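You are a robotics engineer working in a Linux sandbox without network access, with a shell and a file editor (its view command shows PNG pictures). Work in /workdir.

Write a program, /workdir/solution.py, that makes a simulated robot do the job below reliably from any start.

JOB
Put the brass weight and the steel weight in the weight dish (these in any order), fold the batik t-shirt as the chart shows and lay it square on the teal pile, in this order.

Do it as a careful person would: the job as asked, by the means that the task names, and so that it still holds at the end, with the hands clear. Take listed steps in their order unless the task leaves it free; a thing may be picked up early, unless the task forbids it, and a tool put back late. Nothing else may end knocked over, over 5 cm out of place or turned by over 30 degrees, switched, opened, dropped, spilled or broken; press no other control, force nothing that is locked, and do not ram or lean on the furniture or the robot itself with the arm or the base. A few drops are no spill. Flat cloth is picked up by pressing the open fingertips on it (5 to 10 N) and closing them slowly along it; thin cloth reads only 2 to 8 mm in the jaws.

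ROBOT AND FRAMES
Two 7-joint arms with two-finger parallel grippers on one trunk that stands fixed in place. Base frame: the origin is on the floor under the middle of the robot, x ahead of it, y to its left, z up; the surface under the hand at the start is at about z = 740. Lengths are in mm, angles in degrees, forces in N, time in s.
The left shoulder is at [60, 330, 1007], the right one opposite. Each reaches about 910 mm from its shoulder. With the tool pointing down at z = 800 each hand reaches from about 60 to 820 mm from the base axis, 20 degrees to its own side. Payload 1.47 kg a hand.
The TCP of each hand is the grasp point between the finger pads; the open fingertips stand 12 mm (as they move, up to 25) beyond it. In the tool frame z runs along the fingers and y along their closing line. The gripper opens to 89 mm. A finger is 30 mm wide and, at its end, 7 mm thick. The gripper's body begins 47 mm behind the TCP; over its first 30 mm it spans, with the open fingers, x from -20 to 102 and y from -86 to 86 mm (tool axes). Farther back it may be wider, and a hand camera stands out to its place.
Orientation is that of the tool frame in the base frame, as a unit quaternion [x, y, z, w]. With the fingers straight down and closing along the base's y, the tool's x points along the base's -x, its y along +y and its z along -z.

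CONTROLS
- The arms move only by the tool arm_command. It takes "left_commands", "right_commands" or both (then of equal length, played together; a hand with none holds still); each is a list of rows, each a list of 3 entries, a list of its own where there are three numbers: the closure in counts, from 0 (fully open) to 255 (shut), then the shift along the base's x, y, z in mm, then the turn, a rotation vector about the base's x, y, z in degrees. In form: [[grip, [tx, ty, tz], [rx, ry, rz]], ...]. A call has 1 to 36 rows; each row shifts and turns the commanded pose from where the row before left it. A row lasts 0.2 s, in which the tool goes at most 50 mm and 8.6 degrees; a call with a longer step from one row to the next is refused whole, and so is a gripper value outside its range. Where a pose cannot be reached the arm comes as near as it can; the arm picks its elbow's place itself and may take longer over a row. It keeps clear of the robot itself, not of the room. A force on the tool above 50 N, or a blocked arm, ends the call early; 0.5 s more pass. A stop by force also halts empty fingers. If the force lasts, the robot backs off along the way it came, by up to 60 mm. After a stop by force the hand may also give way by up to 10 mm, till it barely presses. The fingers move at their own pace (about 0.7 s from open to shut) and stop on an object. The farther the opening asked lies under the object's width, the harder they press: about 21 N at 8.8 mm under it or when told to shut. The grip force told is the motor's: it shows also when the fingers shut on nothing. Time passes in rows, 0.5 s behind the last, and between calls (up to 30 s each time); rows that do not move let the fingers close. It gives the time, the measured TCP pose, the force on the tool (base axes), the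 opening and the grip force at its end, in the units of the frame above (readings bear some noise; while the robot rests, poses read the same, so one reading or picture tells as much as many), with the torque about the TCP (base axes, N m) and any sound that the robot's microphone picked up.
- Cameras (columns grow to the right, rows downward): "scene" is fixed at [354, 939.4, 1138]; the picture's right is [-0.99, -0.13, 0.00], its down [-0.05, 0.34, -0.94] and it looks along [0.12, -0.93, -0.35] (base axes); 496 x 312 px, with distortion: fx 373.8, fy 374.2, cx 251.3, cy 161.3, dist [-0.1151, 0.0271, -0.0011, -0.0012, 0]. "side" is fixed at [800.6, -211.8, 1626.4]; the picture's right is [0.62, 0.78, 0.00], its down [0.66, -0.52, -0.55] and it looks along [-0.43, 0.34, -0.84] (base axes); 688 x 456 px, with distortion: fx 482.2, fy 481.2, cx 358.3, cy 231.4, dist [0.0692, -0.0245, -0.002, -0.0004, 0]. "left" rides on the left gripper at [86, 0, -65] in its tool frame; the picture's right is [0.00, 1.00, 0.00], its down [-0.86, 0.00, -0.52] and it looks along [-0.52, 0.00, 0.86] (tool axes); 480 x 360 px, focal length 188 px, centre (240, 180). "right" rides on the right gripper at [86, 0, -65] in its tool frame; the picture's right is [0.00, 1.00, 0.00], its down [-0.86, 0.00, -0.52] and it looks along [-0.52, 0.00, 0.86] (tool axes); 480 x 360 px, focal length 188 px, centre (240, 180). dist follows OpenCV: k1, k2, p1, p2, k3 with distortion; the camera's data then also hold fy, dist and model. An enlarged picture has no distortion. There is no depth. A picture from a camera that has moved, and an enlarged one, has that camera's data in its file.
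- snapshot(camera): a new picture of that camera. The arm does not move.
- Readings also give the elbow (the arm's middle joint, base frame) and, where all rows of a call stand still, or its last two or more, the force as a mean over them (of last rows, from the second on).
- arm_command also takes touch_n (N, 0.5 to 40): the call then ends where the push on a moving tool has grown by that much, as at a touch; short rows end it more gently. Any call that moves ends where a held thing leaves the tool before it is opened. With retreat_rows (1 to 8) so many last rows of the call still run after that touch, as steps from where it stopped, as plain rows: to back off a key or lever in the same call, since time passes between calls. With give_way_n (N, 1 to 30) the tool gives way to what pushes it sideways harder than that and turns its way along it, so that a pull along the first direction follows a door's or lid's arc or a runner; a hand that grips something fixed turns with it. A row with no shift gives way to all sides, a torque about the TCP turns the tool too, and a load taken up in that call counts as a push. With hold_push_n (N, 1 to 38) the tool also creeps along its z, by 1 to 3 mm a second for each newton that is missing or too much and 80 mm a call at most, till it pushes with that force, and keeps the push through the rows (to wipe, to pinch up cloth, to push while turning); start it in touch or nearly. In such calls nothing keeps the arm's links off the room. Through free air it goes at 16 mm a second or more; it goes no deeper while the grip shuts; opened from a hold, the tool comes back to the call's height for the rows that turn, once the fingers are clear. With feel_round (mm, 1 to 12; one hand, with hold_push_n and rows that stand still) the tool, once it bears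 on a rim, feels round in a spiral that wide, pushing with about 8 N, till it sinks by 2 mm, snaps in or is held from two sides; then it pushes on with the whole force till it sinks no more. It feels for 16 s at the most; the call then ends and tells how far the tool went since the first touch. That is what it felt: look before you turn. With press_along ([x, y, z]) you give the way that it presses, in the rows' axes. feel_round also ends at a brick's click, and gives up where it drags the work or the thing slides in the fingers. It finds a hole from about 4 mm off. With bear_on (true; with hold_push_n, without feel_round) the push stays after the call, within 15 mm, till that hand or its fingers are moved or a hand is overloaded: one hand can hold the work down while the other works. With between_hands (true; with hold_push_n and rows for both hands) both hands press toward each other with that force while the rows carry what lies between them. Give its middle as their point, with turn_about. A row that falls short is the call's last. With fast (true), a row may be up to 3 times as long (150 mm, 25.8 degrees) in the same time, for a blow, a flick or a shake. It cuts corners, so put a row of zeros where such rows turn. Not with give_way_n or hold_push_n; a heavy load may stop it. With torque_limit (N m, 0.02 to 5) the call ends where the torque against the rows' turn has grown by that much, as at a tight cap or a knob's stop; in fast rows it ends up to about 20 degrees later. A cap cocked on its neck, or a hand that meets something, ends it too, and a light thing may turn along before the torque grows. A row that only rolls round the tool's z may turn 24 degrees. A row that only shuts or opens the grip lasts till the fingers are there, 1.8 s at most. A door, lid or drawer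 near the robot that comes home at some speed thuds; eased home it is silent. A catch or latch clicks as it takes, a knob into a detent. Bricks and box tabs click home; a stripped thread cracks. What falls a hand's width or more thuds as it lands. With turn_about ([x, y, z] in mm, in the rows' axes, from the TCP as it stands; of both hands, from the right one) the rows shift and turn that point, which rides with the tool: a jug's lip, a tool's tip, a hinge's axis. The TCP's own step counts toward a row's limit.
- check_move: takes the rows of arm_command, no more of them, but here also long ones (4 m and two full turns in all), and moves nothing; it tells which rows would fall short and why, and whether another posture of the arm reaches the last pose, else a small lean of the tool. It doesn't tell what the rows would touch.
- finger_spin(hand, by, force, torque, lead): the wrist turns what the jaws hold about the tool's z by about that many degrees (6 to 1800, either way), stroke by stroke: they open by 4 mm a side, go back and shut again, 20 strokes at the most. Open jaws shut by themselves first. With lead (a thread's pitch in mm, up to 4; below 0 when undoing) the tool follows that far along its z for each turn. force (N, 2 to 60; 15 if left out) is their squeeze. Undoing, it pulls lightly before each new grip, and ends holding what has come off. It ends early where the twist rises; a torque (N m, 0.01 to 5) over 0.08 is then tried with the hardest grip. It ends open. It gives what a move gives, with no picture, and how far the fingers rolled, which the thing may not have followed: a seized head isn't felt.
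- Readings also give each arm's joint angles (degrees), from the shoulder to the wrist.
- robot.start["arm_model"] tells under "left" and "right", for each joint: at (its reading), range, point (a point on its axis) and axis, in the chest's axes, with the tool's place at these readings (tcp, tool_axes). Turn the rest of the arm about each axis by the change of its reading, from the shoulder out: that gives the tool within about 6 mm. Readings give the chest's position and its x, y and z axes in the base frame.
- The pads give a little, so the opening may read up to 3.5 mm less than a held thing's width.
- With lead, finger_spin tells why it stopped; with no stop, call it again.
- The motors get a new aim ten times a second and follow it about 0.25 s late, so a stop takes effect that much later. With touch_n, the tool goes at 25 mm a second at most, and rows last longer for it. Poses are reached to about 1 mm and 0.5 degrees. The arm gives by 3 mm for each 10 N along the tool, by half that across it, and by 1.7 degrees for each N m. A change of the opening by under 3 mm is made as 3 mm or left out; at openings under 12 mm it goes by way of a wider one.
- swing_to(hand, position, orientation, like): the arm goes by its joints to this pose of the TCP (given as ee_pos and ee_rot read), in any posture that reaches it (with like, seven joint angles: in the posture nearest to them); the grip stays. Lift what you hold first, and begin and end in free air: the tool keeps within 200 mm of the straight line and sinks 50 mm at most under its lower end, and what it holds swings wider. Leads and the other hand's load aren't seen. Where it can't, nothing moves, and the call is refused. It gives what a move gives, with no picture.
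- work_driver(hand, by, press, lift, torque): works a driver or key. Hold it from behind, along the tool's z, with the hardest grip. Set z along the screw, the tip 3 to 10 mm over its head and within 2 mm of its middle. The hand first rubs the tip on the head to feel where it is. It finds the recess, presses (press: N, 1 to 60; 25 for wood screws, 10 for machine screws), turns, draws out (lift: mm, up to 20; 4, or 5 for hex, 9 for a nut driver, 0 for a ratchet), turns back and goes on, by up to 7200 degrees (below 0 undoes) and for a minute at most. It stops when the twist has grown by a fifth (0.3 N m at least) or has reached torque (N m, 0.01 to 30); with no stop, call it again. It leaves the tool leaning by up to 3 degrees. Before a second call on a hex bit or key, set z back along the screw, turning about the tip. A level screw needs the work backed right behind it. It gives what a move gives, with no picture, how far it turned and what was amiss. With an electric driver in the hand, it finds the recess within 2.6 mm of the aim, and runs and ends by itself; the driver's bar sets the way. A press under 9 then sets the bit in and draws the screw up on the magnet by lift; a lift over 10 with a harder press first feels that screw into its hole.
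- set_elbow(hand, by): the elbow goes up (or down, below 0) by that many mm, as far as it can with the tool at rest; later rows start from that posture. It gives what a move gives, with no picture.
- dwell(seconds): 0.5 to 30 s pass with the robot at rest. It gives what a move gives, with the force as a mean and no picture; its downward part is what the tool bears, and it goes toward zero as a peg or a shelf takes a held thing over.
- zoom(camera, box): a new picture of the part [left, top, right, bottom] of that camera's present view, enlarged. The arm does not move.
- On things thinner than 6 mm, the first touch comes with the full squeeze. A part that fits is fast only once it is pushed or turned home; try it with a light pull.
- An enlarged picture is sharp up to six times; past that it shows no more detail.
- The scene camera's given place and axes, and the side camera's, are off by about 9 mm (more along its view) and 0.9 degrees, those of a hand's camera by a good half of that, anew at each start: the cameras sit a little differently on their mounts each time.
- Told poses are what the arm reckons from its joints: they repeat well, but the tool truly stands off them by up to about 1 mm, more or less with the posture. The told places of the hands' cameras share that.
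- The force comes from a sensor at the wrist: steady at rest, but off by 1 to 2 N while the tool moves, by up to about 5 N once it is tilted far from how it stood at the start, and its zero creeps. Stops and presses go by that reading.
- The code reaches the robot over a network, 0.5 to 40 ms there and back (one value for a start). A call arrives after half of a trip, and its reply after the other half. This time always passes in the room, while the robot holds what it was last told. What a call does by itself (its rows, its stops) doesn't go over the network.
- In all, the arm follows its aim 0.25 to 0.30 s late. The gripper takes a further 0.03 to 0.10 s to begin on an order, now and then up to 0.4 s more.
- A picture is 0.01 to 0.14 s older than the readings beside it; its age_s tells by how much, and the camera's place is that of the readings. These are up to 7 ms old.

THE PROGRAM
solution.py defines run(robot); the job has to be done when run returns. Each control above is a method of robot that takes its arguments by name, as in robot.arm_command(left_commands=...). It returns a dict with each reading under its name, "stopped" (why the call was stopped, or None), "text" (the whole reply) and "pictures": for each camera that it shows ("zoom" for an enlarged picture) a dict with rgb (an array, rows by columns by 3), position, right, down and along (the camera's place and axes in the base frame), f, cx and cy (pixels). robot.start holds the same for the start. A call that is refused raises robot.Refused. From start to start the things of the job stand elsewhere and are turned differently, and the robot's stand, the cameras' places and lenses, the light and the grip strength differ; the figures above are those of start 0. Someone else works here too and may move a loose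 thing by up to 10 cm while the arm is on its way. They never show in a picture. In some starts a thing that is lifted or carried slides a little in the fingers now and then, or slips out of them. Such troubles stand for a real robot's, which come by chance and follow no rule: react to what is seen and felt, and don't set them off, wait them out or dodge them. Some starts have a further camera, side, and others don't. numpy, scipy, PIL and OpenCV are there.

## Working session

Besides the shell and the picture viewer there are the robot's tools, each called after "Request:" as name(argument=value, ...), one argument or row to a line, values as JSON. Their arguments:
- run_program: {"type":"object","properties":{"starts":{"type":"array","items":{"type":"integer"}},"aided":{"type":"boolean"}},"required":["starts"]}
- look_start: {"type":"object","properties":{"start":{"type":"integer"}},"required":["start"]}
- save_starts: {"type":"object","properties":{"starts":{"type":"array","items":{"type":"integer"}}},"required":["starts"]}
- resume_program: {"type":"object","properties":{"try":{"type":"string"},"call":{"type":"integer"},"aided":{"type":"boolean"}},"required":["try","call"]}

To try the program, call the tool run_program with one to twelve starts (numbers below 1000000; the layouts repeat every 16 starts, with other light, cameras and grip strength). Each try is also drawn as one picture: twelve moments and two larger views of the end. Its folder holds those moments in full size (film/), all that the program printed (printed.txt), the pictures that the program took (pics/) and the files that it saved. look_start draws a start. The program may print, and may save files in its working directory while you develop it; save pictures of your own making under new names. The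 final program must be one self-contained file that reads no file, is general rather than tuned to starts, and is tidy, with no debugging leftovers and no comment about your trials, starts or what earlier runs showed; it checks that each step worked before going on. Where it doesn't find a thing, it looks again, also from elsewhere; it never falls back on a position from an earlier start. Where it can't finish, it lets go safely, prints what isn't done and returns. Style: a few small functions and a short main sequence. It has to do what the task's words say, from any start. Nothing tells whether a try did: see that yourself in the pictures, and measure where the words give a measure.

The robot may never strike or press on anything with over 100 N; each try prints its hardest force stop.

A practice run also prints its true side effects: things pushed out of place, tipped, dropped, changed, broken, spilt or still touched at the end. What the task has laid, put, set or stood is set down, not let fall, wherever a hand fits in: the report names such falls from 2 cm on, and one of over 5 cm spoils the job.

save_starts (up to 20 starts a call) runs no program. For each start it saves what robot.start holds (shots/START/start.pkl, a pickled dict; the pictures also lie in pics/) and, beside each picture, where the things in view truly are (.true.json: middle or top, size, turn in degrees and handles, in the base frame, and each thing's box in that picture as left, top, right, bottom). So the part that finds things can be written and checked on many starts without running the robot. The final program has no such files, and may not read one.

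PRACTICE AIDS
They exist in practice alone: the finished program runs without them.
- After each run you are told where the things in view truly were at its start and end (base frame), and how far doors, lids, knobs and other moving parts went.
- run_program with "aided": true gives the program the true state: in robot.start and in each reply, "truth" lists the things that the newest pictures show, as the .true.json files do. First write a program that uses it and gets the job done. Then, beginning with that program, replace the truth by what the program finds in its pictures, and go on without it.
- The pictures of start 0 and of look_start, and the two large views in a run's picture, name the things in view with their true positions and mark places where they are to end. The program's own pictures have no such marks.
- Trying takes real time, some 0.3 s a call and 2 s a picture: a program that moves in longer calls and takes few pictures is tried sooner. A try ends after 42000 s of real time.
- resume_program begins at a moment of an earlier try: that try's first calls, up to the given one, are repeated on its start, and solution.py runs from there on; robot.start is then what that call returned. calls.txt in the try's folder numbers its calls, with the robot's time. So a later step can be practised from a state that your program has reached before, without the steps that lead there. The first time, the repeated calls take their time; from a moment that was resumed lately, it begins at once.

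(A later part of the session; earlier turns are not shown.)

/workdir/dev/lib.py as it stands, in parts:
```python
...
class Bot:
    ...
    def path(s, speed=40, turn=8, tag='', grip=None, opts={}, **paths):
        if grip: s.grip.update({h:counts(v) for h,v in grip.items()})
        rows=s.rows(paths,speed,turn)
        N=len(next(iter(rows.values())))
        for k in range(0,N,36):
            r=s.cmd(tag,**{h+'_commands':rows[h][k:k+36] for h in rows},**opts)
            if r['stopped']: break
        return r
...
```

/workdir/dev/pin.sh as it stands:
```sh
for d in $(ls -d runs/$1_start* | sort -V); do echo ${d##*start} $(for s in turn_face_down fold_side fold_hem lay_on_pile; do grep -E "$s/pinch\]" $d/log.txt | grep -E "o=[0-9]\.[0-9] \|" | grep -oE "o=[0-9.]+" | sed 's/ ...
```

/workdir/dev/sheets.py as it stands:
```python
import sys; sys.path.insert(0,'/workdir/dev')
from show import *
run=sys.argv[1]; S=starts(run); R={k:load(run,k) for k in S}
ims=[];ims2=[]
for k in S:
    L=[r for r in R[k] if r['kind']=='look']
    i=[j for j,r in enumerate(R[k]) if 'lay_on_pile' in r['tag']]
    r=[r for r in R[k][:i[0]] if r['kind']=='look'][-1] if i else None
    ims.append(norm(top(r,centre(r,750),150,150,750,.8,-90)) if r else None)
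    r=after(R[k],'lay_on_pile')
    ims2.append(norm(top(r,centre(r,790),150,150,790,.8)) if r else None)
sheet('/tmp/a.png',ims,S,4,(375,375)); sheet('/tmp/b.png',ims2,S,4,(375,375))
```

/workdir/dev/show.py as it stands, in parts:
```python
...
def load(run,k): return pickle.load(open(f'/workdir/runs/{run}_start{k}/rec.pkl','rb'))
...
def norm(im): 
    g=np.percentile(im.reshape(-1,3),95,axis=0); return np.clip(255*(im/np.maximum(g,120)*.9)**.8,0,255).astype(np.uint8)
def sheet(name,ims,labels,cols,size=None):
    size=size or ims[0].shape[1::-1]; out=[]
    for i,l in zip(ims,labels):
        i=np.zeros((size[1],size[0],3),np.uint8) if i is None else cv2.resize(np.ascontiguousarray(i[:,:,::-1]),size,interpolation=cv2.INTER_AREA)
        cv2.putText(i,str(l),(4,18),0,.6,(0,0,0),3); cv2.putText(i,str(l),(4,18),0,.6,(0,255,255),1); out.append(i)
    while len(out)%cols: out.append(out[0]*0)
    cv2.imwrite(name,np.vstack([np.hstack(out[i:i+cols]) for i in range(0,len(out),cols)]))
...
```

```bash
cd /workdir && python dev/rep.py 018; sh dev/pin.sh 018; python dev/sheets.py 018; cat dev/rep.py; cat dev/harness.py
```

```text
69 top 760.0 770.0 774.0 | top 820.0 mid [25.  7.] corners [-72. -73.] [-89.  75.] [133. -79.] [101. 123.] neck [124.  37.] 770.0 hem [ 92. 108.] [ 66. -45.] cuff [100.  20.] [ 92. -29.]
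71 top 760.0 766.0 773.0 | top 813.0 mid [-7. -4.] corners [-107.  -91.] [-107.   81.] [ 99. -97.] [ 92. 102.] neck [105. -16.] 786.0 hem [100.  84.] [104. -56.] cuff [13. 50.] [ 36. -62.]
72 top 759.0 764.0 774.0 | 
73 top 759.0 761.0 773.0 | 
81 top 758.0 765.0 781.0 | 
82 top 758.0 762.0 775.0 | 
83 top 759.0 763.0 771.0 | 
84 top 758.0 770.0 774.0 | top 821.0 mid [29. -6.] corners [-85. -84.] [-75.  71.] [ 117. -120.] [126. 113.] neck [129. -35.] 763.0 hem [126. 113.] [  98. -119.] cuff [73. 33.] [127.  -2.]
86 top 758.0 762.0 777.0 | top 836.0 mid [-30.  92.] corners [-74. -41.] [-82. 210.] [ 55. -93.] [ 98. 138.] neck [  4. 124.] 742.0 hem [52. 59.] [ 20. -49.] cuff [-51. 181.] [ 34. 123.]
92 top 758.0 763.0 773.0 | top 825.0 mid [-7.  0.] corners [-104.  -81.] [-114.   74.] [129. -37.] [107.  93.] neck [123.   5.] 783.0 hem [66. 79.] [ 60. -71.] cuff [55. 30.] [ 50. -31.]
93 top 758.0 765.0 777.0 | 
208 top 758.0 762.0 773.0 | top 819.0 mid [15. -7.] corners [-98. -84.] [-68.  83.] [ 106. -113.] [130.  90.] neck [121. -33.] 778.0 hem [123.  97.] [102. -93.] cuff [39. 33.] [107. -19.]
69 4.1 3.7 | 5.5 1.9 | 4.4 4.1 | 6.7 4.4 6.3 4.1 3.0 3.7 3.0 3.3 3.0 1.9 | packet -90.25 [399.4 -17.7] [220.1 173.5] 227.03710890716945 1.2730936 packet -94.75 [394.3 26.2] [214. 172.9] 222.14556482478596 -0.310497 packet -95.5 [395.4 50.1] [212.6 172.1] 221.16964754255415 -0.5608437 1
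71 4.5 2.8 | 3.1 2.1 | 3.5 5.9 | 2.8 8.4 2.4 8.0 6.3 8.0 | packet -88.5 [399.1 -21.8] [218. 183.1] 226.12210445238617 0.12476835 packet -85.5 [400.6 22.4] [211. 185.] 220.5541080422048 0.18914646685 0
72 3.6 3.6 | 5.6 2.0 | 3.6 4.0 | 3.6 7.3 2.3 7.3 0.0 4.0 0.0 4.0 0.0 4.3 0.0 4.3 | packet -91.0 [388. -19.9] [215.7 176. ] 228.83283428929013 0.39154373 packet -89.0 [390.9 29.1] [211.1 178.3] 223.46482445658165 0.17818973 packet -87.5 [392. 49.3] [212.8 177.8] 227.2033494214516 0.815354041 0
73 4.0 3.2 | 4.8 2.0 | 4.5 3.5 | 0.0 0.0 0.0 0.0 0.0 0.0 0.0 0.0 0.0 0.0 0.0 0.0 | packet -89.75 [395.5 -16.2] [217.7 188.2] 233.1810409978905 -1.3054221 packet -89.25 [395.8 -15.7] [216.8 189.2] 232.54297660673745 -1.584731 packet -89.5 [395.6 -15.7] [216.9 189.3] 232.39258678381296 -1.1631976 0
81 4.0 3.6 | 5.9 2.0 | 5.0 5.0 | 0.0 0.3 0.0 0.3 0.0 0.0 0.0 0.0 0.0 0.0 0.0 0.0 | packet -93.0 [424.7 -49.3] [220.7 185.5] 236.31309440927203 -1.5913105 packet -91.75 [424.9 -49.1] [219.7 185.7] 235.97330563200626 -1.864014 packet -91.25 [425.3 -48.7] [219.6 186.7] 236.420043177109 -1.87719130 0
82 5.2 3.2 | 5.6 2.0 | 5.2 4.0 | 0.0 0.0 0.0 0.0 0.0 0.0 0.0 0.0 0.0 0.0 0.0 0.0 | packet -89.0 [397.5 -16.7] [221.7 194.8] 238.64439529827519 -0.5497508 packet -89.75 [396.5 -16.7] [220.9 194.1] 237.22463601362088 -1.244335 packet -89.25 [396.8 -16.9] [220.9 194.8] 237.6341754136069 -1.3835048 0
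83 5.1 3.2 | 3.5 1.9 | 4.9 4.1 | 0.0 0.0 0.0 0.0 0.0 1.1 0.0 1.1 0.0 0.0 0.0 0.0 | packet -89.5 [399.4 -13.1] [214.2 186.4] 229.4014275501188 -1.49301117 packet -89.75 [399.7 -13.5] [213.8 186.1] 228.21163175928004 -0.927599 packet -90.0 [400. -14.5] [212.2 186.7] 226.0 -1.5 0
84 5.6 4.8 | 3.2 3.2 | 4.4 4.0 | 3.6 6.8 3.6 3.6 2.0 2.3 2.0 2.3 2.0 4.0 | packet -89.5 [400.2 -24.9] [213.8 172.3] 219.42798792597222 1.70275747 packet -89.5 [401.6 -3.5] [209.2 171.4] 218.43316287915758 0.25494171 packet -90.5 [400. 31.1] [210.8 170.4] 221.73334051454367 -0.5521467 1
86 5.1 4.1 | 6.1 2.4 | 4.4 4.8 | 2.4 2.0 | packet -91.0 [485.2 -35.2] [214.9 185. ] 230.7204838910044 -1.58807971 0
92 5.6 3.6 | 5.6 2.0 | 3.6 3.2 | 3.6 7.7 3.6 7.1 4.1 6.5 3.6 6.5 6.8 8.0 | packet -92.5 [424.9 -18.8] [210. 181.6] 218.66909773997259 0.74356908 packet -91.25 [430.8 24. ] [206.1 181.9] 221.78009630048314 -1.597421 packet -87.75 [435.9 32. ] [213.9 186.8] 238.31930316769785 -3.225020 1
93 5.3 4.4 | 2.4 2.0 | 4.8 4.1 | 0.0 0.0 0.0 0.0 0.0 0.0 0.0 0.0 0.0 0.0 0.0 0.0 | packet -91.25 [426.5 -19.9] [220.9 185.4] 236.94360041793846 -2.194344 packet -90.75 [426.6 -19.2] [220.3 185.9] 237.09750199518174 -2.822529 packet -90.25 [427.1 -18.3] [219.3 187.8] 235.95848366653064 -2.406561 0
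208 3.7 3.3 | 5.2 2.2 | 4.4 6.3 | 2.2 4.4 2.2 4.1 1.9 4.8 1.9 4.4 1.9 5.5 | packet -93.5 [377.8 -24.4] [217.8 173. ] 224.21706436576858 -0.7722728 packet -90.25 [385. 12.9] [213. 171.7] 217.69685645647263 -1.205066 packet -86.75 [389.8 52.1] [211.8 172. ] 218.64777585205937 -0.239315 2
import sys; sys.path.insert(0,'/workdir/dev')
from show import *
np.set_printoptions(precision=0,suppress=True,linewidth=200)
def shirt(r):
    L=[t for t in (r and r.get('truth') or []) if t['name']=='batik t-shirt']; return L[0] if L else {}
def before(R,tag):
    i=[j for j,r in enumerate(R) if tag in r['tag']]
    return [r for r in R[:i[0]] if r['kind']=='look'][-1] if i else None
if __name__=='__main__':
  run=sys.argv[1]
  for k in starts(run):
    R=load(run,k)
    print(k,'top',*[shirt(r).get('top_z') for r in (before(R,'fold_side'),before(R,'fold_hem'),before(R,'lay_on_pile'))],end=' | ')
    r=after(R,'lay_on_pile'); s=shirt(r)
    if not s: print(); continue
    p=max((t for t in r['truth'] if t['name'].startswith('folded')),key=lambda t:t['centre'][2]); A=np.array([M.unit(p['yaw']+90),M.unit(p['yaw']+180)])
    f=lambda q:(np.array(q)[...,:2]-p['centre'][:2])@A.T
    c=f(s['corners']); c=c[np.lexsort((c[:,1]>0,c[:,0]>0))]
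    print('top',s['top_z'],'mid',f(s['centre']),'corners',*c,'neck',f(s['neck']),s['neck'][2],'hem',*f(s['own_corners'][:2]),'cuff',*f(s['own_corners'][2:]))
import sys, time, pickle, re, os, traceback
sys.path.insert(0,'/workdir/dev')
import numpy as np
np.set_printoptions(precision=1, suppress=True, linewidth=220)
import lib
def start_no(): return int(re.findall(r'start(\d+)',os.getcwd())[-1])
def instrument(M, robot):
    sys.stdout=open('log.txt','a',buffering=1)
    t0=time.time(); rec=[]; fixed={}
    def save(): pickle.dump(rec,open('rec.pkl','wb'))
    def caller():
        return '/'.join(f.name for f in traceback.extract_stack() if f.filename==M.__file__ and f.name not in('run','command','move','<lambda>','cloth','persist'))
    def note(a,tag,goal=None):
        r=a.state; ex=[k[:5]+' '+str(r[k])[:150] for k in r if 'out of reach' in k]
        print(f"[{tag}] t={r['time']:.0f} real={time.time()-t0:.0f} {(r.get('stopped') or '')[:90]}",*[f"| {h[0]} {a.pose(h)} Fz{r[h+'_force'][2]} o={r[h+'_opening']}" for h in M.HANDS],*['SHORT '+e for e in ex])
    cmd=M.Arms.command; sw=M.Arms.swing; look=M.Arms.look
    def command(a,rows,**o):
        try: cmd(a,rows,**o)
        finally: note(a,caller())
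    def swing(a,h,p):
        sw(a,h,p); note(a,caller())
    def look_(a,h,p):
        v=look(a,h,p); rec.append(dict(tag=caller(),kind='look',hand=h,pic=v.picture,err=a.camera_error[h].copy(),t=a.state['time'],truth=last.get('truth'))); save()
        return v
    last={}
    class R:
        def __getattr__(s,n): return getattr(robot,n)
        def snapshot(s,camera):
            r=robot.snapshot(camera=camera); last['truth']=r.get('truth'); r.pop('truth',None); return r
    def mark(a,name,hands=()):
        tag=caller()+':'+name
        for h in hands: rec.append(dict(tag=tag,kind='hand',hand=h,pic=robot.snapshot(camera=h)['pictures'][h]))
        if name!='pinch':
            p=a.pose('right')[:3].copy()
            if name=='done': p[2]=800; p[0]-=40
            elif name!='release': p[2]=(p[2]+740)/2
            pic=robot.start['pictures']['scene']; u,v=lib.project(pic,p); s=pic['f']*(330 if 'turn' in tag else 230)/np.linalg.norm(p-pic['position']); H,W=pic['rgb'].shape[:2]; sy=s*.7
            box=[int(max(0,u-s)),int(max(0,v-sy)),int(min(W,u+s)),int(min(H,v+sy))]
            try: r=robot.zoom(camera='scene',box=box); rec.append(dict(tag=tag,kind='scene',pic=r['pictures']['zoom'],truth=r.get('truth')))
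            except Exception as e: print('zoom',e)
        save()
    M.Arms.command=command; M.Arms.swing=swing; M.Arms.look=look_; M.mark=mark
    return R()
def go(M,robot,**K):
    R=instrument(M,robot); M.K.update(K); print(M.K)
    try: M.run(R)
    except Exception: traceback.print_exc(file=sys.stdout); print('CRASH',file=sys.__stdout__)
```

View /tmp/a.png

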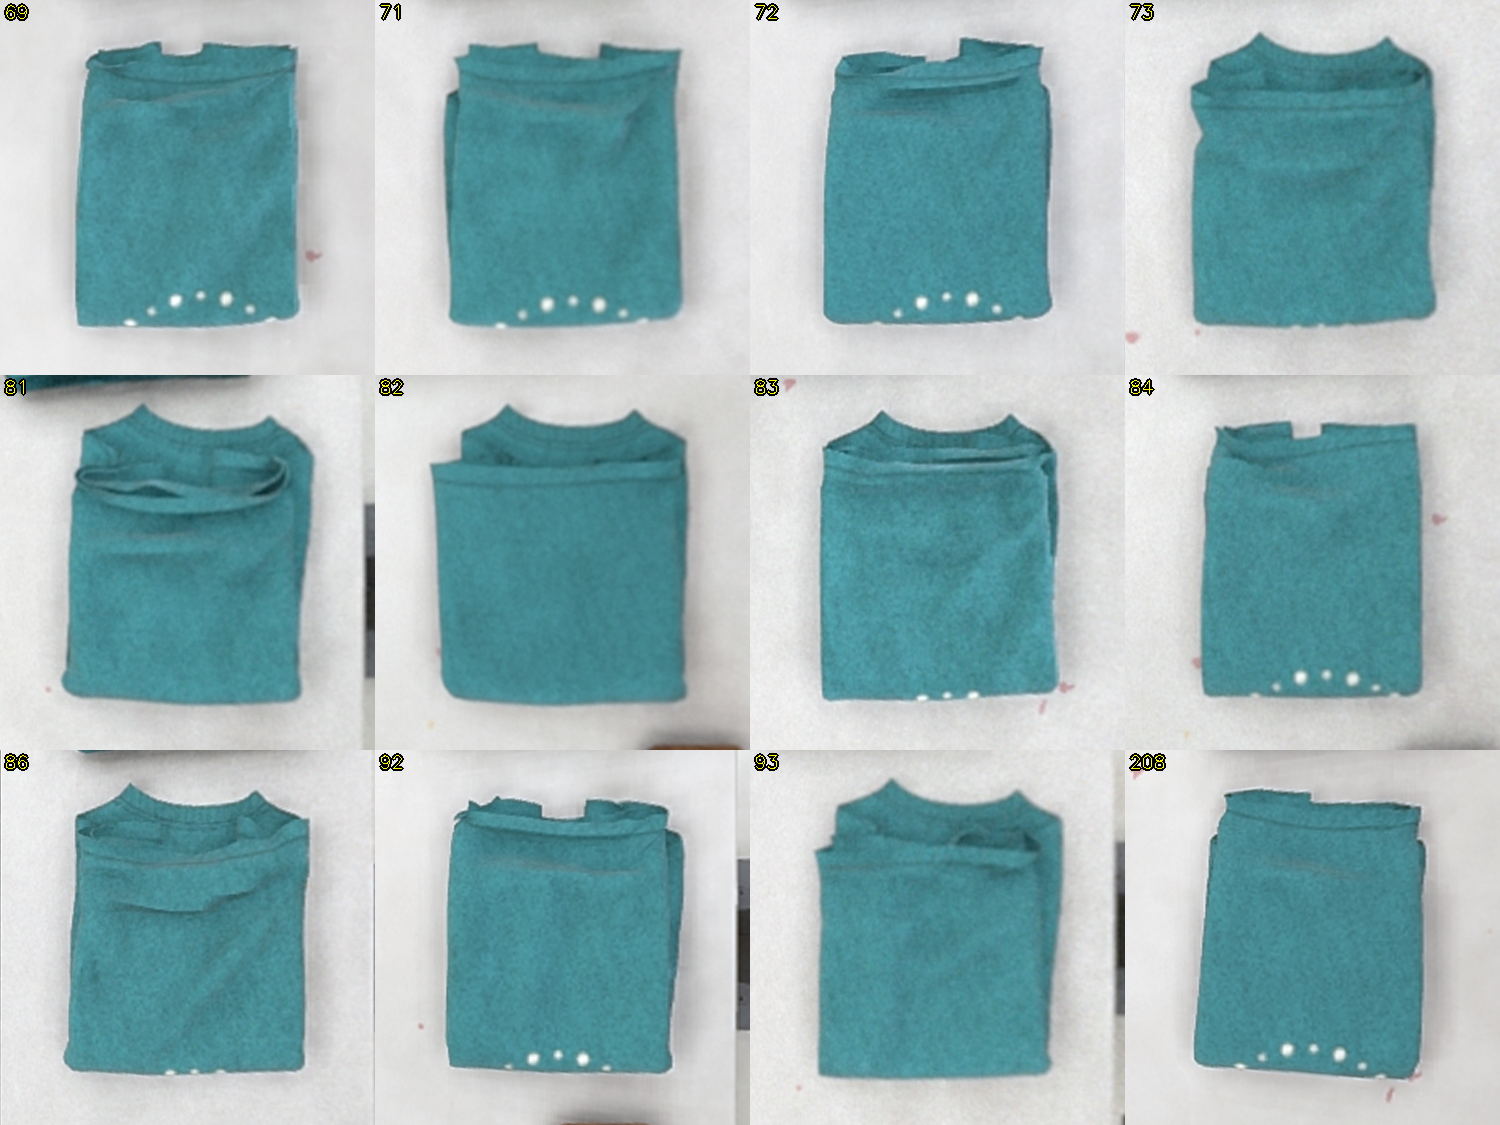

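View /tmp/b.png

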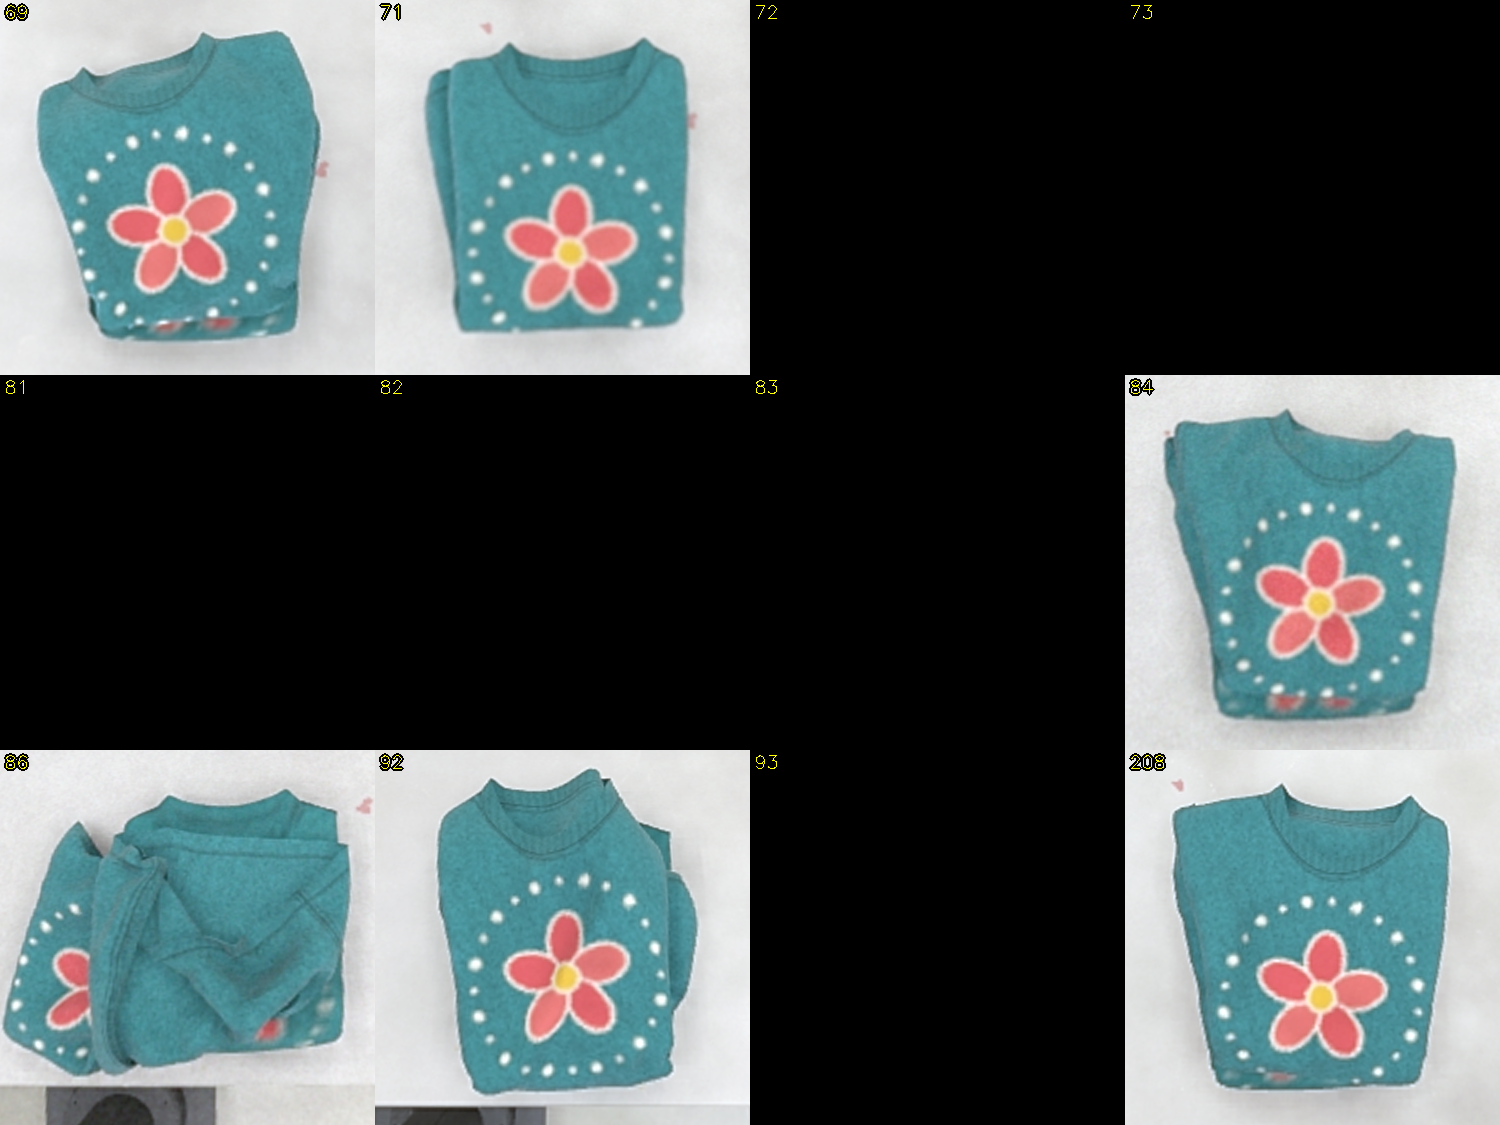

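```bash
cd /workdir && cat dev/show.py | head -60; for k in 82 86 69 71; do echo == $k; grep -n "lay_on_pile" runs/018_start$k/log.txt | head -14 | cut -c1-230; done
```

```text
import sys,glob,pickle,os; sys.path.insert(0,'/workdir/dev')
import numpy as np, cv2, main as M
def load(run,k): return pickle.load(open(f'/workdir/runs/{run}_start{k}/rec.pkl','rb'))
def starts(run): return sorted(int(p.split('start')[-1]) for p in glob.glob(f'/workdir/runs/{run}_start*'))
def top(r,c,hx,hy,z,s=1.,ang=0):
    v=M.View(r['pic'],r['err']); X,Y=np.meshgrid(np.arange(hx,-hx,-s),np.arange(hy,-hy,-s),indexing='ij')
    a,b=M.unit(ang),M.unit(ang+90)
    P=np.stack([c[0]+X*a[0]+Y*b[0],c[1]+X*a[1]+Y*b[1],X*0+z],-1); p=(P-v.position)@v.projection.T; uv=(p[...,:2]/p[...,2:]).astype(np.float32)
    return cv2.remap(r['pic']['rgb'],uv[...,0],uv[...,1],cv2.INTER_CUBIC)
def centre(r,z):
    v=M.View(r['pic'],r['err']); c=v.point([240,125],z)
    L=[M.points_of(p).mean(0) for p,w in v.blobs('teal',z,10000)]
    return min(L,key=lambda q:np.linalg.norm(q-c)) if L else c
def norm(im): 
    g=np.percentile(im.reshape(-1,3),95,axis=0); return np.clip(255*(im/np.maximum(g,120)*.9)**.8,0,255).astype(np.uint8)
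def sheet(name,ims,labels,cols,size=None):
    size=size or ims[0].shape[1::-1]; out=[]
    for i,l in zip(ims,labels):
        i=np.zeros((size[1],size[0],3),np.uint8) if i is None else cv2.resize(np.ascontiguousarray(i[:,:,::-1]),size,interpolation=cv2.INTER_AREA)
        cv2.putText(i,str(l),(4,18),0,.6,(0,0,0),3); cv2.putText(i,str(l),(4,18),0,.6,(0,255,255),1); out.append(i)
    while len(out)%cols: out.append(out[0]*0)
    cv2.imwrite(name,np.vstack([np.hstack(out[i:i+cols]) for i in range(0,len(out),cols)]))
def after(rec,tag,n=0):
    idx=[i for i,r in enumerate(rec) if tag in r['tag']]
    L=[r for r in rec[idx[-1]+1:] if r['kind']=='look'] if idx else []
    return L[n] if len(L)>n else None
def pick(rec,a,b,kind,hand=None):
    L=[r for r in rec if a in r['tag'] and r['tag'].endswith(b) and r['kind']==kind and (hand is None or r.get('hand')==hand)]
    return L[-1]['pic']['rgb'] if L else None
== 82
106:[lay_on_pile/pinch] t=241 real=3249  | l [340.5 480.1 960.5 180.    0.2  -0.1] Fz0.0 o=21.6 | r [ 468.7 -165.2  886.9  181.2   -5.5   12. ] Fz-0.1 o=88.8
107:[lay_on_pile/pinch] t=244 real=3260  | l [328.5 -47.7 888.3 181.3   8.8  12.1] Fz0.0 o=21.6 | r [ 468.5 -165.5  887.1  181.2   -5.5   11.9] Fz-0.4 o=88.8
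108:[lay_on_pile/pinch] t=245 real=3267  | l [ 327.7 -108.3  769.4  180.8    8.8   12.4] Fz0.5 o=70.0 | r [ 468.1 -104.4  768.1  180.9   -5.3   12. ] Fz-0.2 o=69.6
109:[lay_on_pile/pinch] t=249 real=3564  | l [ 329.  -108.7  744.5  180.8    8.8   12.2] Fz7.9 o=0.0 | r [ 469.8 -105.2  742.6  180.9   -4.8   12.1] Fz5.6 o=0.0
110:[lay_on_pile/pinch] t=250 real=3658  | l [ 328.7 -107.4  748.7  180.8    8.8   12.4] Fz-0.1 o=0.0 | r [ 468.6 -105.5  747.3  180.9   -5.1   12. ] Fz-0.8 o=0.0
111:[lay_on_pile/pinch/release/grip] t=251 real=3749  | l [ 328.7 -107.5  748.8  180.8    8.8   12.4] Fz0.0 o=22.0 | r [ 468.6 -105.5  747.4  180.9   -5.1   12. ] Fz-0.8 o=22.0
112:[lay_on_pile/pinch/release] t=253 real=3819  | l [ 329.5 -159.2  832.8  180.9    8.8   12.3] Fz-0.4 o=22.0 | r [ 470.7 -155.1  830.5  180.9   -4.6   12.1] Fz-0.7 o=22.0
120:[lay_on_pile/pinch] t=261 real=3848  | l [340.2 480.5 960.5 180.    0.   -0.1] Fz-0.1 o=44.8 | r [ 466.1 -165.7  887.1  180.3   -5.    12. ] Fz-0.7 o=88.8
121:[lay_on_pile/pinch] t=264 real=3859  | l [325.3 -46.6 888.3 180.2   8.9  12. ] Fz-0.2 o=44.8 | r [ 465.7 -165.6  887.3  180.3   -5.    11.9] Fz-0.7 o=88.8
122:[lay_on_pile/pinch] t=265 real=3863  | l [ 326.1 -105.5  768.5  180.2    8.8   12.1] Fz0.1 o=74.0 | r [ 465.5 -105.8  767.2  180.2   -5.1   11.9] Fz-0.3 o=74.0
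123:[lay_on_pile/pinch] t=268 real=3947  | l [ 326.3 -106.   751.3  180.2    8.8   12. ] Fz0.1 o=0.0 | r [ 466.1 -105.7  750.7  180.3   -5.    11.9] Fz0.0 o=0.0
124:[lay_on_pile/pinch] t=269 real=3986  | l [ 325.9 -105.8  759.5  180.2    8.8   12. ] Fz-0.2 o=0.0 | r [ 465.7 -106.1  758.   180.3   -5.    11.9] Fz-0.5 o=0.0
125:[lay_on_pile/pinch/release/grip] t=270 real=4054  | l [ 325.9 -105.8  759.5  180.2    8.8   12. ] Fz-0.2 o=22.0 | r [ 465.7 -106.1  758.   180.3   -5.    11.9] Fz-0.3 o=22.0
126:[lay_on_pile/pinch/release] t=272 real=4096  | l [ 326.7 -155.6  839.7  180.2    8.8   12. ] Fz-0.2 o=22.0 | r [ 466.3 -155.8  838.9  180.3   -5.    11.9] Fz-0.8 o=22.0
== 86
106:[lay_on_pile/pinch] t=241 real=3812  | l [341.1 479.6 960.1 179.8  -0.2  -0.1] Fz0.0 o=22.1 | r [ 552.7 -186.5  886.6  178.9   -4.9    6.4] Fz-0.1 o=88.7
107:[lay_on_pile/pinch] t=245 real=3822  | l [411.9 -63.4 888.4 179.    8.8   5.8] Fz0.1 o=22.1 | r [ 552.  -186.4  887.   179.    -4.9    6. ] Fz-0.5 o=88.7
108:[lay_on_pile/pinch] t=246 real=3849  | l [ 412.2 -123.3  768.1  179.     9.4    6. ] Fz-0.1 o=61.9 | r [ 551.8 -126.4  767.3  179.    -5.     6. ] Fz-0.6 o=61.5
109:[lay_on_pile/pinch] t=250 real=4072  | l [ 413.3 -124.6  750.6  179.     9.5    5.8] Fz6.7 o=2.4 | r [ 553.8 -125.4  747.2  179.    -4.6    6.1] Fz6.4 o=2.0
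110:[lay_on_pile] t=253 real=4202  | l [412.6 -27.  973.2 179.    9.1   0.3] Fz-0.3 o=2.4 | r [551.8 -30.8 972.5 178.9  -5.3   0.1] Fz0.0 o=2.0
111:[lay_on_pile] t=256 real=4363  | l [ 346.4 -216.2  931.6   94.1    0.5  -13. ] Fz0.2 o=2.4 | r [ 354.5 -357.4  929.2   93.9   -0.3    4.9] Fz-0.5 o=2.0
112:[lay_on_pile] t=259 real=4492  | l [ 478.2 -208.7  866.6   93.5    0.8  -12.7] Fz-0.2 o=2.4 | r [ 488.9 -347.2  865.6   94.1   -0.3    4.9] Fz-0.3 o=2.0
113:[lay_on_pile] t=261 real=4583  | l [ 541.4 -204.4  805.6   93.6    0.8  -13.1] Fz0.1 o=2.4 | r [ 549.2 -344.3  802.9   93.6   -0.3    5.4] Fz0.0 o=2.0
114:[lay_on_pile/release/grip] t=262 real=4626  | l [ 541.2 -204.1  805.4   93.6    0.8  -13.1] Fz-0.1 o=22.4 | r [ 549.2 -344.2  803.    93.6   -0.3    5.4] Fz-0.4 o=22.1
115:[lay_on_pile/release] t=265 real=4684  | l [ 600.5 -199.3  885.7   94.1    1.1  -13.3] Fz-0.3 o=22.4 | r [ 611.9 -339.4  883.9   93.6   -0.2    4.8] Fz-0.4 o=22.1
== 69
106:[lay_on_pile/pinch] t=235 real=3681  | l [341.1 479.5 960.2 180.1  -0.1  -0.1] Fz-0.1 o=21.5 | r [471.2  14.4 887.  179.7  -4.    0.1] Fz0.3 o=88.8
107:[lay_on_pile/pinch] t=238 real=3694  | l [331.4 136.2 888.8 179.7   7.9   0.2] Fz-0.2 o=21.5 | r [470.6  15.1 887.1 179.7  -4.    0.1] Fz0.3 o=88.8
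108:[lay_on_pile/pinch] t=239 real=3733  | l [331.1  75.  767.2 179.8   8.   -0.1] Fz0.0 o=54.4 | r [470.6  74.3 767.3 179.7  -4.    0. ] Fz0.4 o=53.6
109:[lay_on_pile/pinch] t=248 real=4446  | l [332.3  73.3 747.5 179.9   8.1  -0.5] Fz7.1 o=6.7 | r [472.3  76.4 748.3 179.8  -4.    0.4] Fz7.1 o=4.4
110:[lay_on_pile/pinch] t=249 real=4513  | l [331.   74.7 752.4 179.8   8.1  -0.5] Fz0.2 o=6.3 | r [470.7  74.5 751.3 179.7  -4.2   0. ] Fz1.5 o=4.1
111:[lay_on_pile/pinch/release/grip] t=250 real=4578  | l [331.   74.7 752.3 179.8   8.1  -0.5] Fz0.3 o=22.6 | r [471.3  73.6 751.8 179.7  -4.2   0. ] Fz0.9 o=21.8
112:[lay_on_pile/pinch/release] t=252 real=4639  | l [332.2 123.6 835.6 179.8   8.1  -0.5] Fz-0.2 o=22.6 | r [473.2 126.7 835.9 179.9  -3.6   0.3] Fz0.7 o=21.8
122:[lay_on_pile/pinch] t=261 real=4679  | l [339.9 480.2 959.2 180.3  -0.2   0.2] Fz-0.1 o=45.1 | r [471.7  51.3 887.3 175.1  -3.9   0.3] Fz0.1 o=88.8
123:[lay_on_pile/pinch] t=262 real=4684  | l [331.9 181.7 888.3 175.2   7.9  -0.3] Fz-0.4 o=45.1 | r [471.6  50.3 887.2 175.1  -4.    0.3] Fz0.6 o=88.8
124:[lay_on_pile/pinch] t=264 real=4701  | l [331.4 121.7 768.1 175.2   8.1  -0.8] Fz-0.2 o=58.5 | r [471.2 109.9 766.8 175.4  -3.9   0.4] Fz0.3 o=58.1
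125:[lay_on_pile/pinch] t=271 real=5211  | l [332.4 120.5 748.3 175.3   8.5  -1. ] Fz7.2 o=3.0 | r [472.  111.5 748.2 175.5  -3.8   0.5] Fz6.9 o=3.7
126:[lay_on_pile/pinch] t=272 real=5462  | l [331.5 121.5 753.6 175.2   8.2  -0.9] Fz0.5 o=3.0 | r [470.9 108.9 751.8 175.4  -3.9   0.4] Fz1.2 o=3.3
127:[lay_on_pile/pinch/release/grip] t=274 real=5610  | l [331.3 121.4 753.5 175.3   7.8  -1.1] Fz-0.2 o=21.8 | r [470.9 108.9 751.3 175.4  -3.9   0.4] Fz1.0 o=22.6
128:[lay_on_pile/pinch/release] t=276 real=5663  | l [336.8 170.1 836.7 175.2   8.8  -1.2] Fz0.1 o=21.8 | r [475.6 161.3 835.8 175.4  -3.9   0.3] Fz0.5 o=22.6
== 71
106:[lay_on_pile/pinch] t=229 real=3628  | l [339.9 480.1 959.7 180.2  -0.1   0.1] Fz0.2 o=22.4 | r [470.   11.4 887.1 181.6  -3.7  -6.2] Fz-0.3 o=88.9
107:[lay_on_pile/pinch] t=231 real=3635  | l [323.6 128.  888.1 181.5   8.2  -5.7] Fz-0.4 o=22.4 | r [469.9  12.2 887.4 181.6  -3.6  -6.1] Fz0.1 o=88.9
108:[lay_on_pile/pinch] t=233 real=3668  | l [324.3  68.2 767.9 181.6   8.1  -5.7] Fz-0.1 o=54.2 | r [469.6  70.9 766.3 181.5  -4.   -6.2] Fz-0.3 o=53.5
109:[lay_on_pile/pinch] t=241 real=4318  | l [325.4  68.3 747.3 181.5   8.2  -6. ] Fz6.8 o=2.8 | r [470.8  72.  746.7 181.5  -3.9  -6.4] Fz6.9 o=8.4
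110:[lay_on_pile/pinch] t=242 real=4377  | l [324.1  68.7 751.7 181.4   8.   -5.9] Fz0.5 o=2.4 | r [469.4  71.5 751.7 181.5  -4.   -6.4] Fz1.7 o=8.0
111:[lay_on_pile/pinch/release/grip] t=243 real=4435  | l [323.9  68.5 752.  181.4   8.   -5.9] Fz-0.2 o=21.7 | r [469.3  71.3 750.4 181.5  -4.3  -5.9] Fz0.1 o=22.0
112:[lay_on_pile/pinch/release] t=245 real=4502  | l [324.2 118.3 836.  181.7   8.5  -5.8] Fz0.2 o=21.7 | r [469.7 122.3 835.5 181.5  -3.7  -6.2] Fz0.0 o=22.0
120:[lay_on_pile/pinch] t=253 real=4531  | l [340.1 480.  959.7 179.8   0.1  -0. ] Fz-0.1 o=44.4 | r [466.4  56.  886.9 184.6  -3.4  -6.2] Fz-0.2 o=88.9
121:[lay_on_pile/pinch] t=255 real=4538  | l [320.9 164.3 888.7 184.6   8.5  -5.1] Fz0.0 o=44.4 | r [466.5  56.  887.1 184.6  -3.3  -6.3] Fz-0.1 o=88.9
122:[lay_on_pile/pinch] t=256 real=4543  | l [321.1 104.3 768.1 184.3   8.5  -5.7] Fz0.1 o=57.7 | r [466.6 115.8 767.  184.5  -3.6  -6.5] Fz-0.2 o=58.1
123:[lay_on_pile/pinch] t=265 real=5189  | l [323.6 102.2 746.1 184.3   8.9  -6. ] Fz7.0 o=6.3 | r [468.2 115.8 747.2 184.5  -3.6  -6.5] Fz6.7 o=8.0
124:[lay_on_pile] t=267 real=5550  | l [327.2   4.8 984.3 184.6   7.2   0.9] Fz-0.4 o=5.9 | r [473.6  13.2 982.7 184.6  -4.2  -0.4] Fz-0.5 o=7.7
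125:[lay_on_pile] t=271 real=5667  | l [ 582.8 -198.4  941.6   92.7    3.5  -16. ] Fz-0.4 o=4.9 | r [ 589.5 -343.2  938.    92.6   -0.     3.8] Fz-0.2 o=6.6
126:[lay_on_pile] t=273 real=5745  | l [ 417.4 -206.1  872.4   92.7    0.9  -12.9] Fz0.1 o=4.9 | r [ 424.8 -351.8  870.3   92.7   -0.     4.1] Fz-0.2 o=7.3
```

```bash
cd /workdir && cat > /tmp/p.py <<'E'
import sys; sys.path.insert(0,'/workdir/dev')
from show import *
run=sys.argv[1]; ims=[];lab=[]
for k in map(int,sys.argv[2:]):
    R=load(run,k)
    for h in ('left','right'):
        L=[r for r in R if 'lay_on_pile' in r['tag'] and r['tag'].endswith('pinch') and r['kind']=='hand' and r['hand']==h]
        ims.append(norm(L[0]['pic']['rgb'][130:340,110:370])); lab.append(f'{k} {h}')
sheet('/tmp/a.png',ims,lab,4,(390,315))
E
python /tmp/p.py 018 82 86 81 93 69 71
```

```text
(no output)
```

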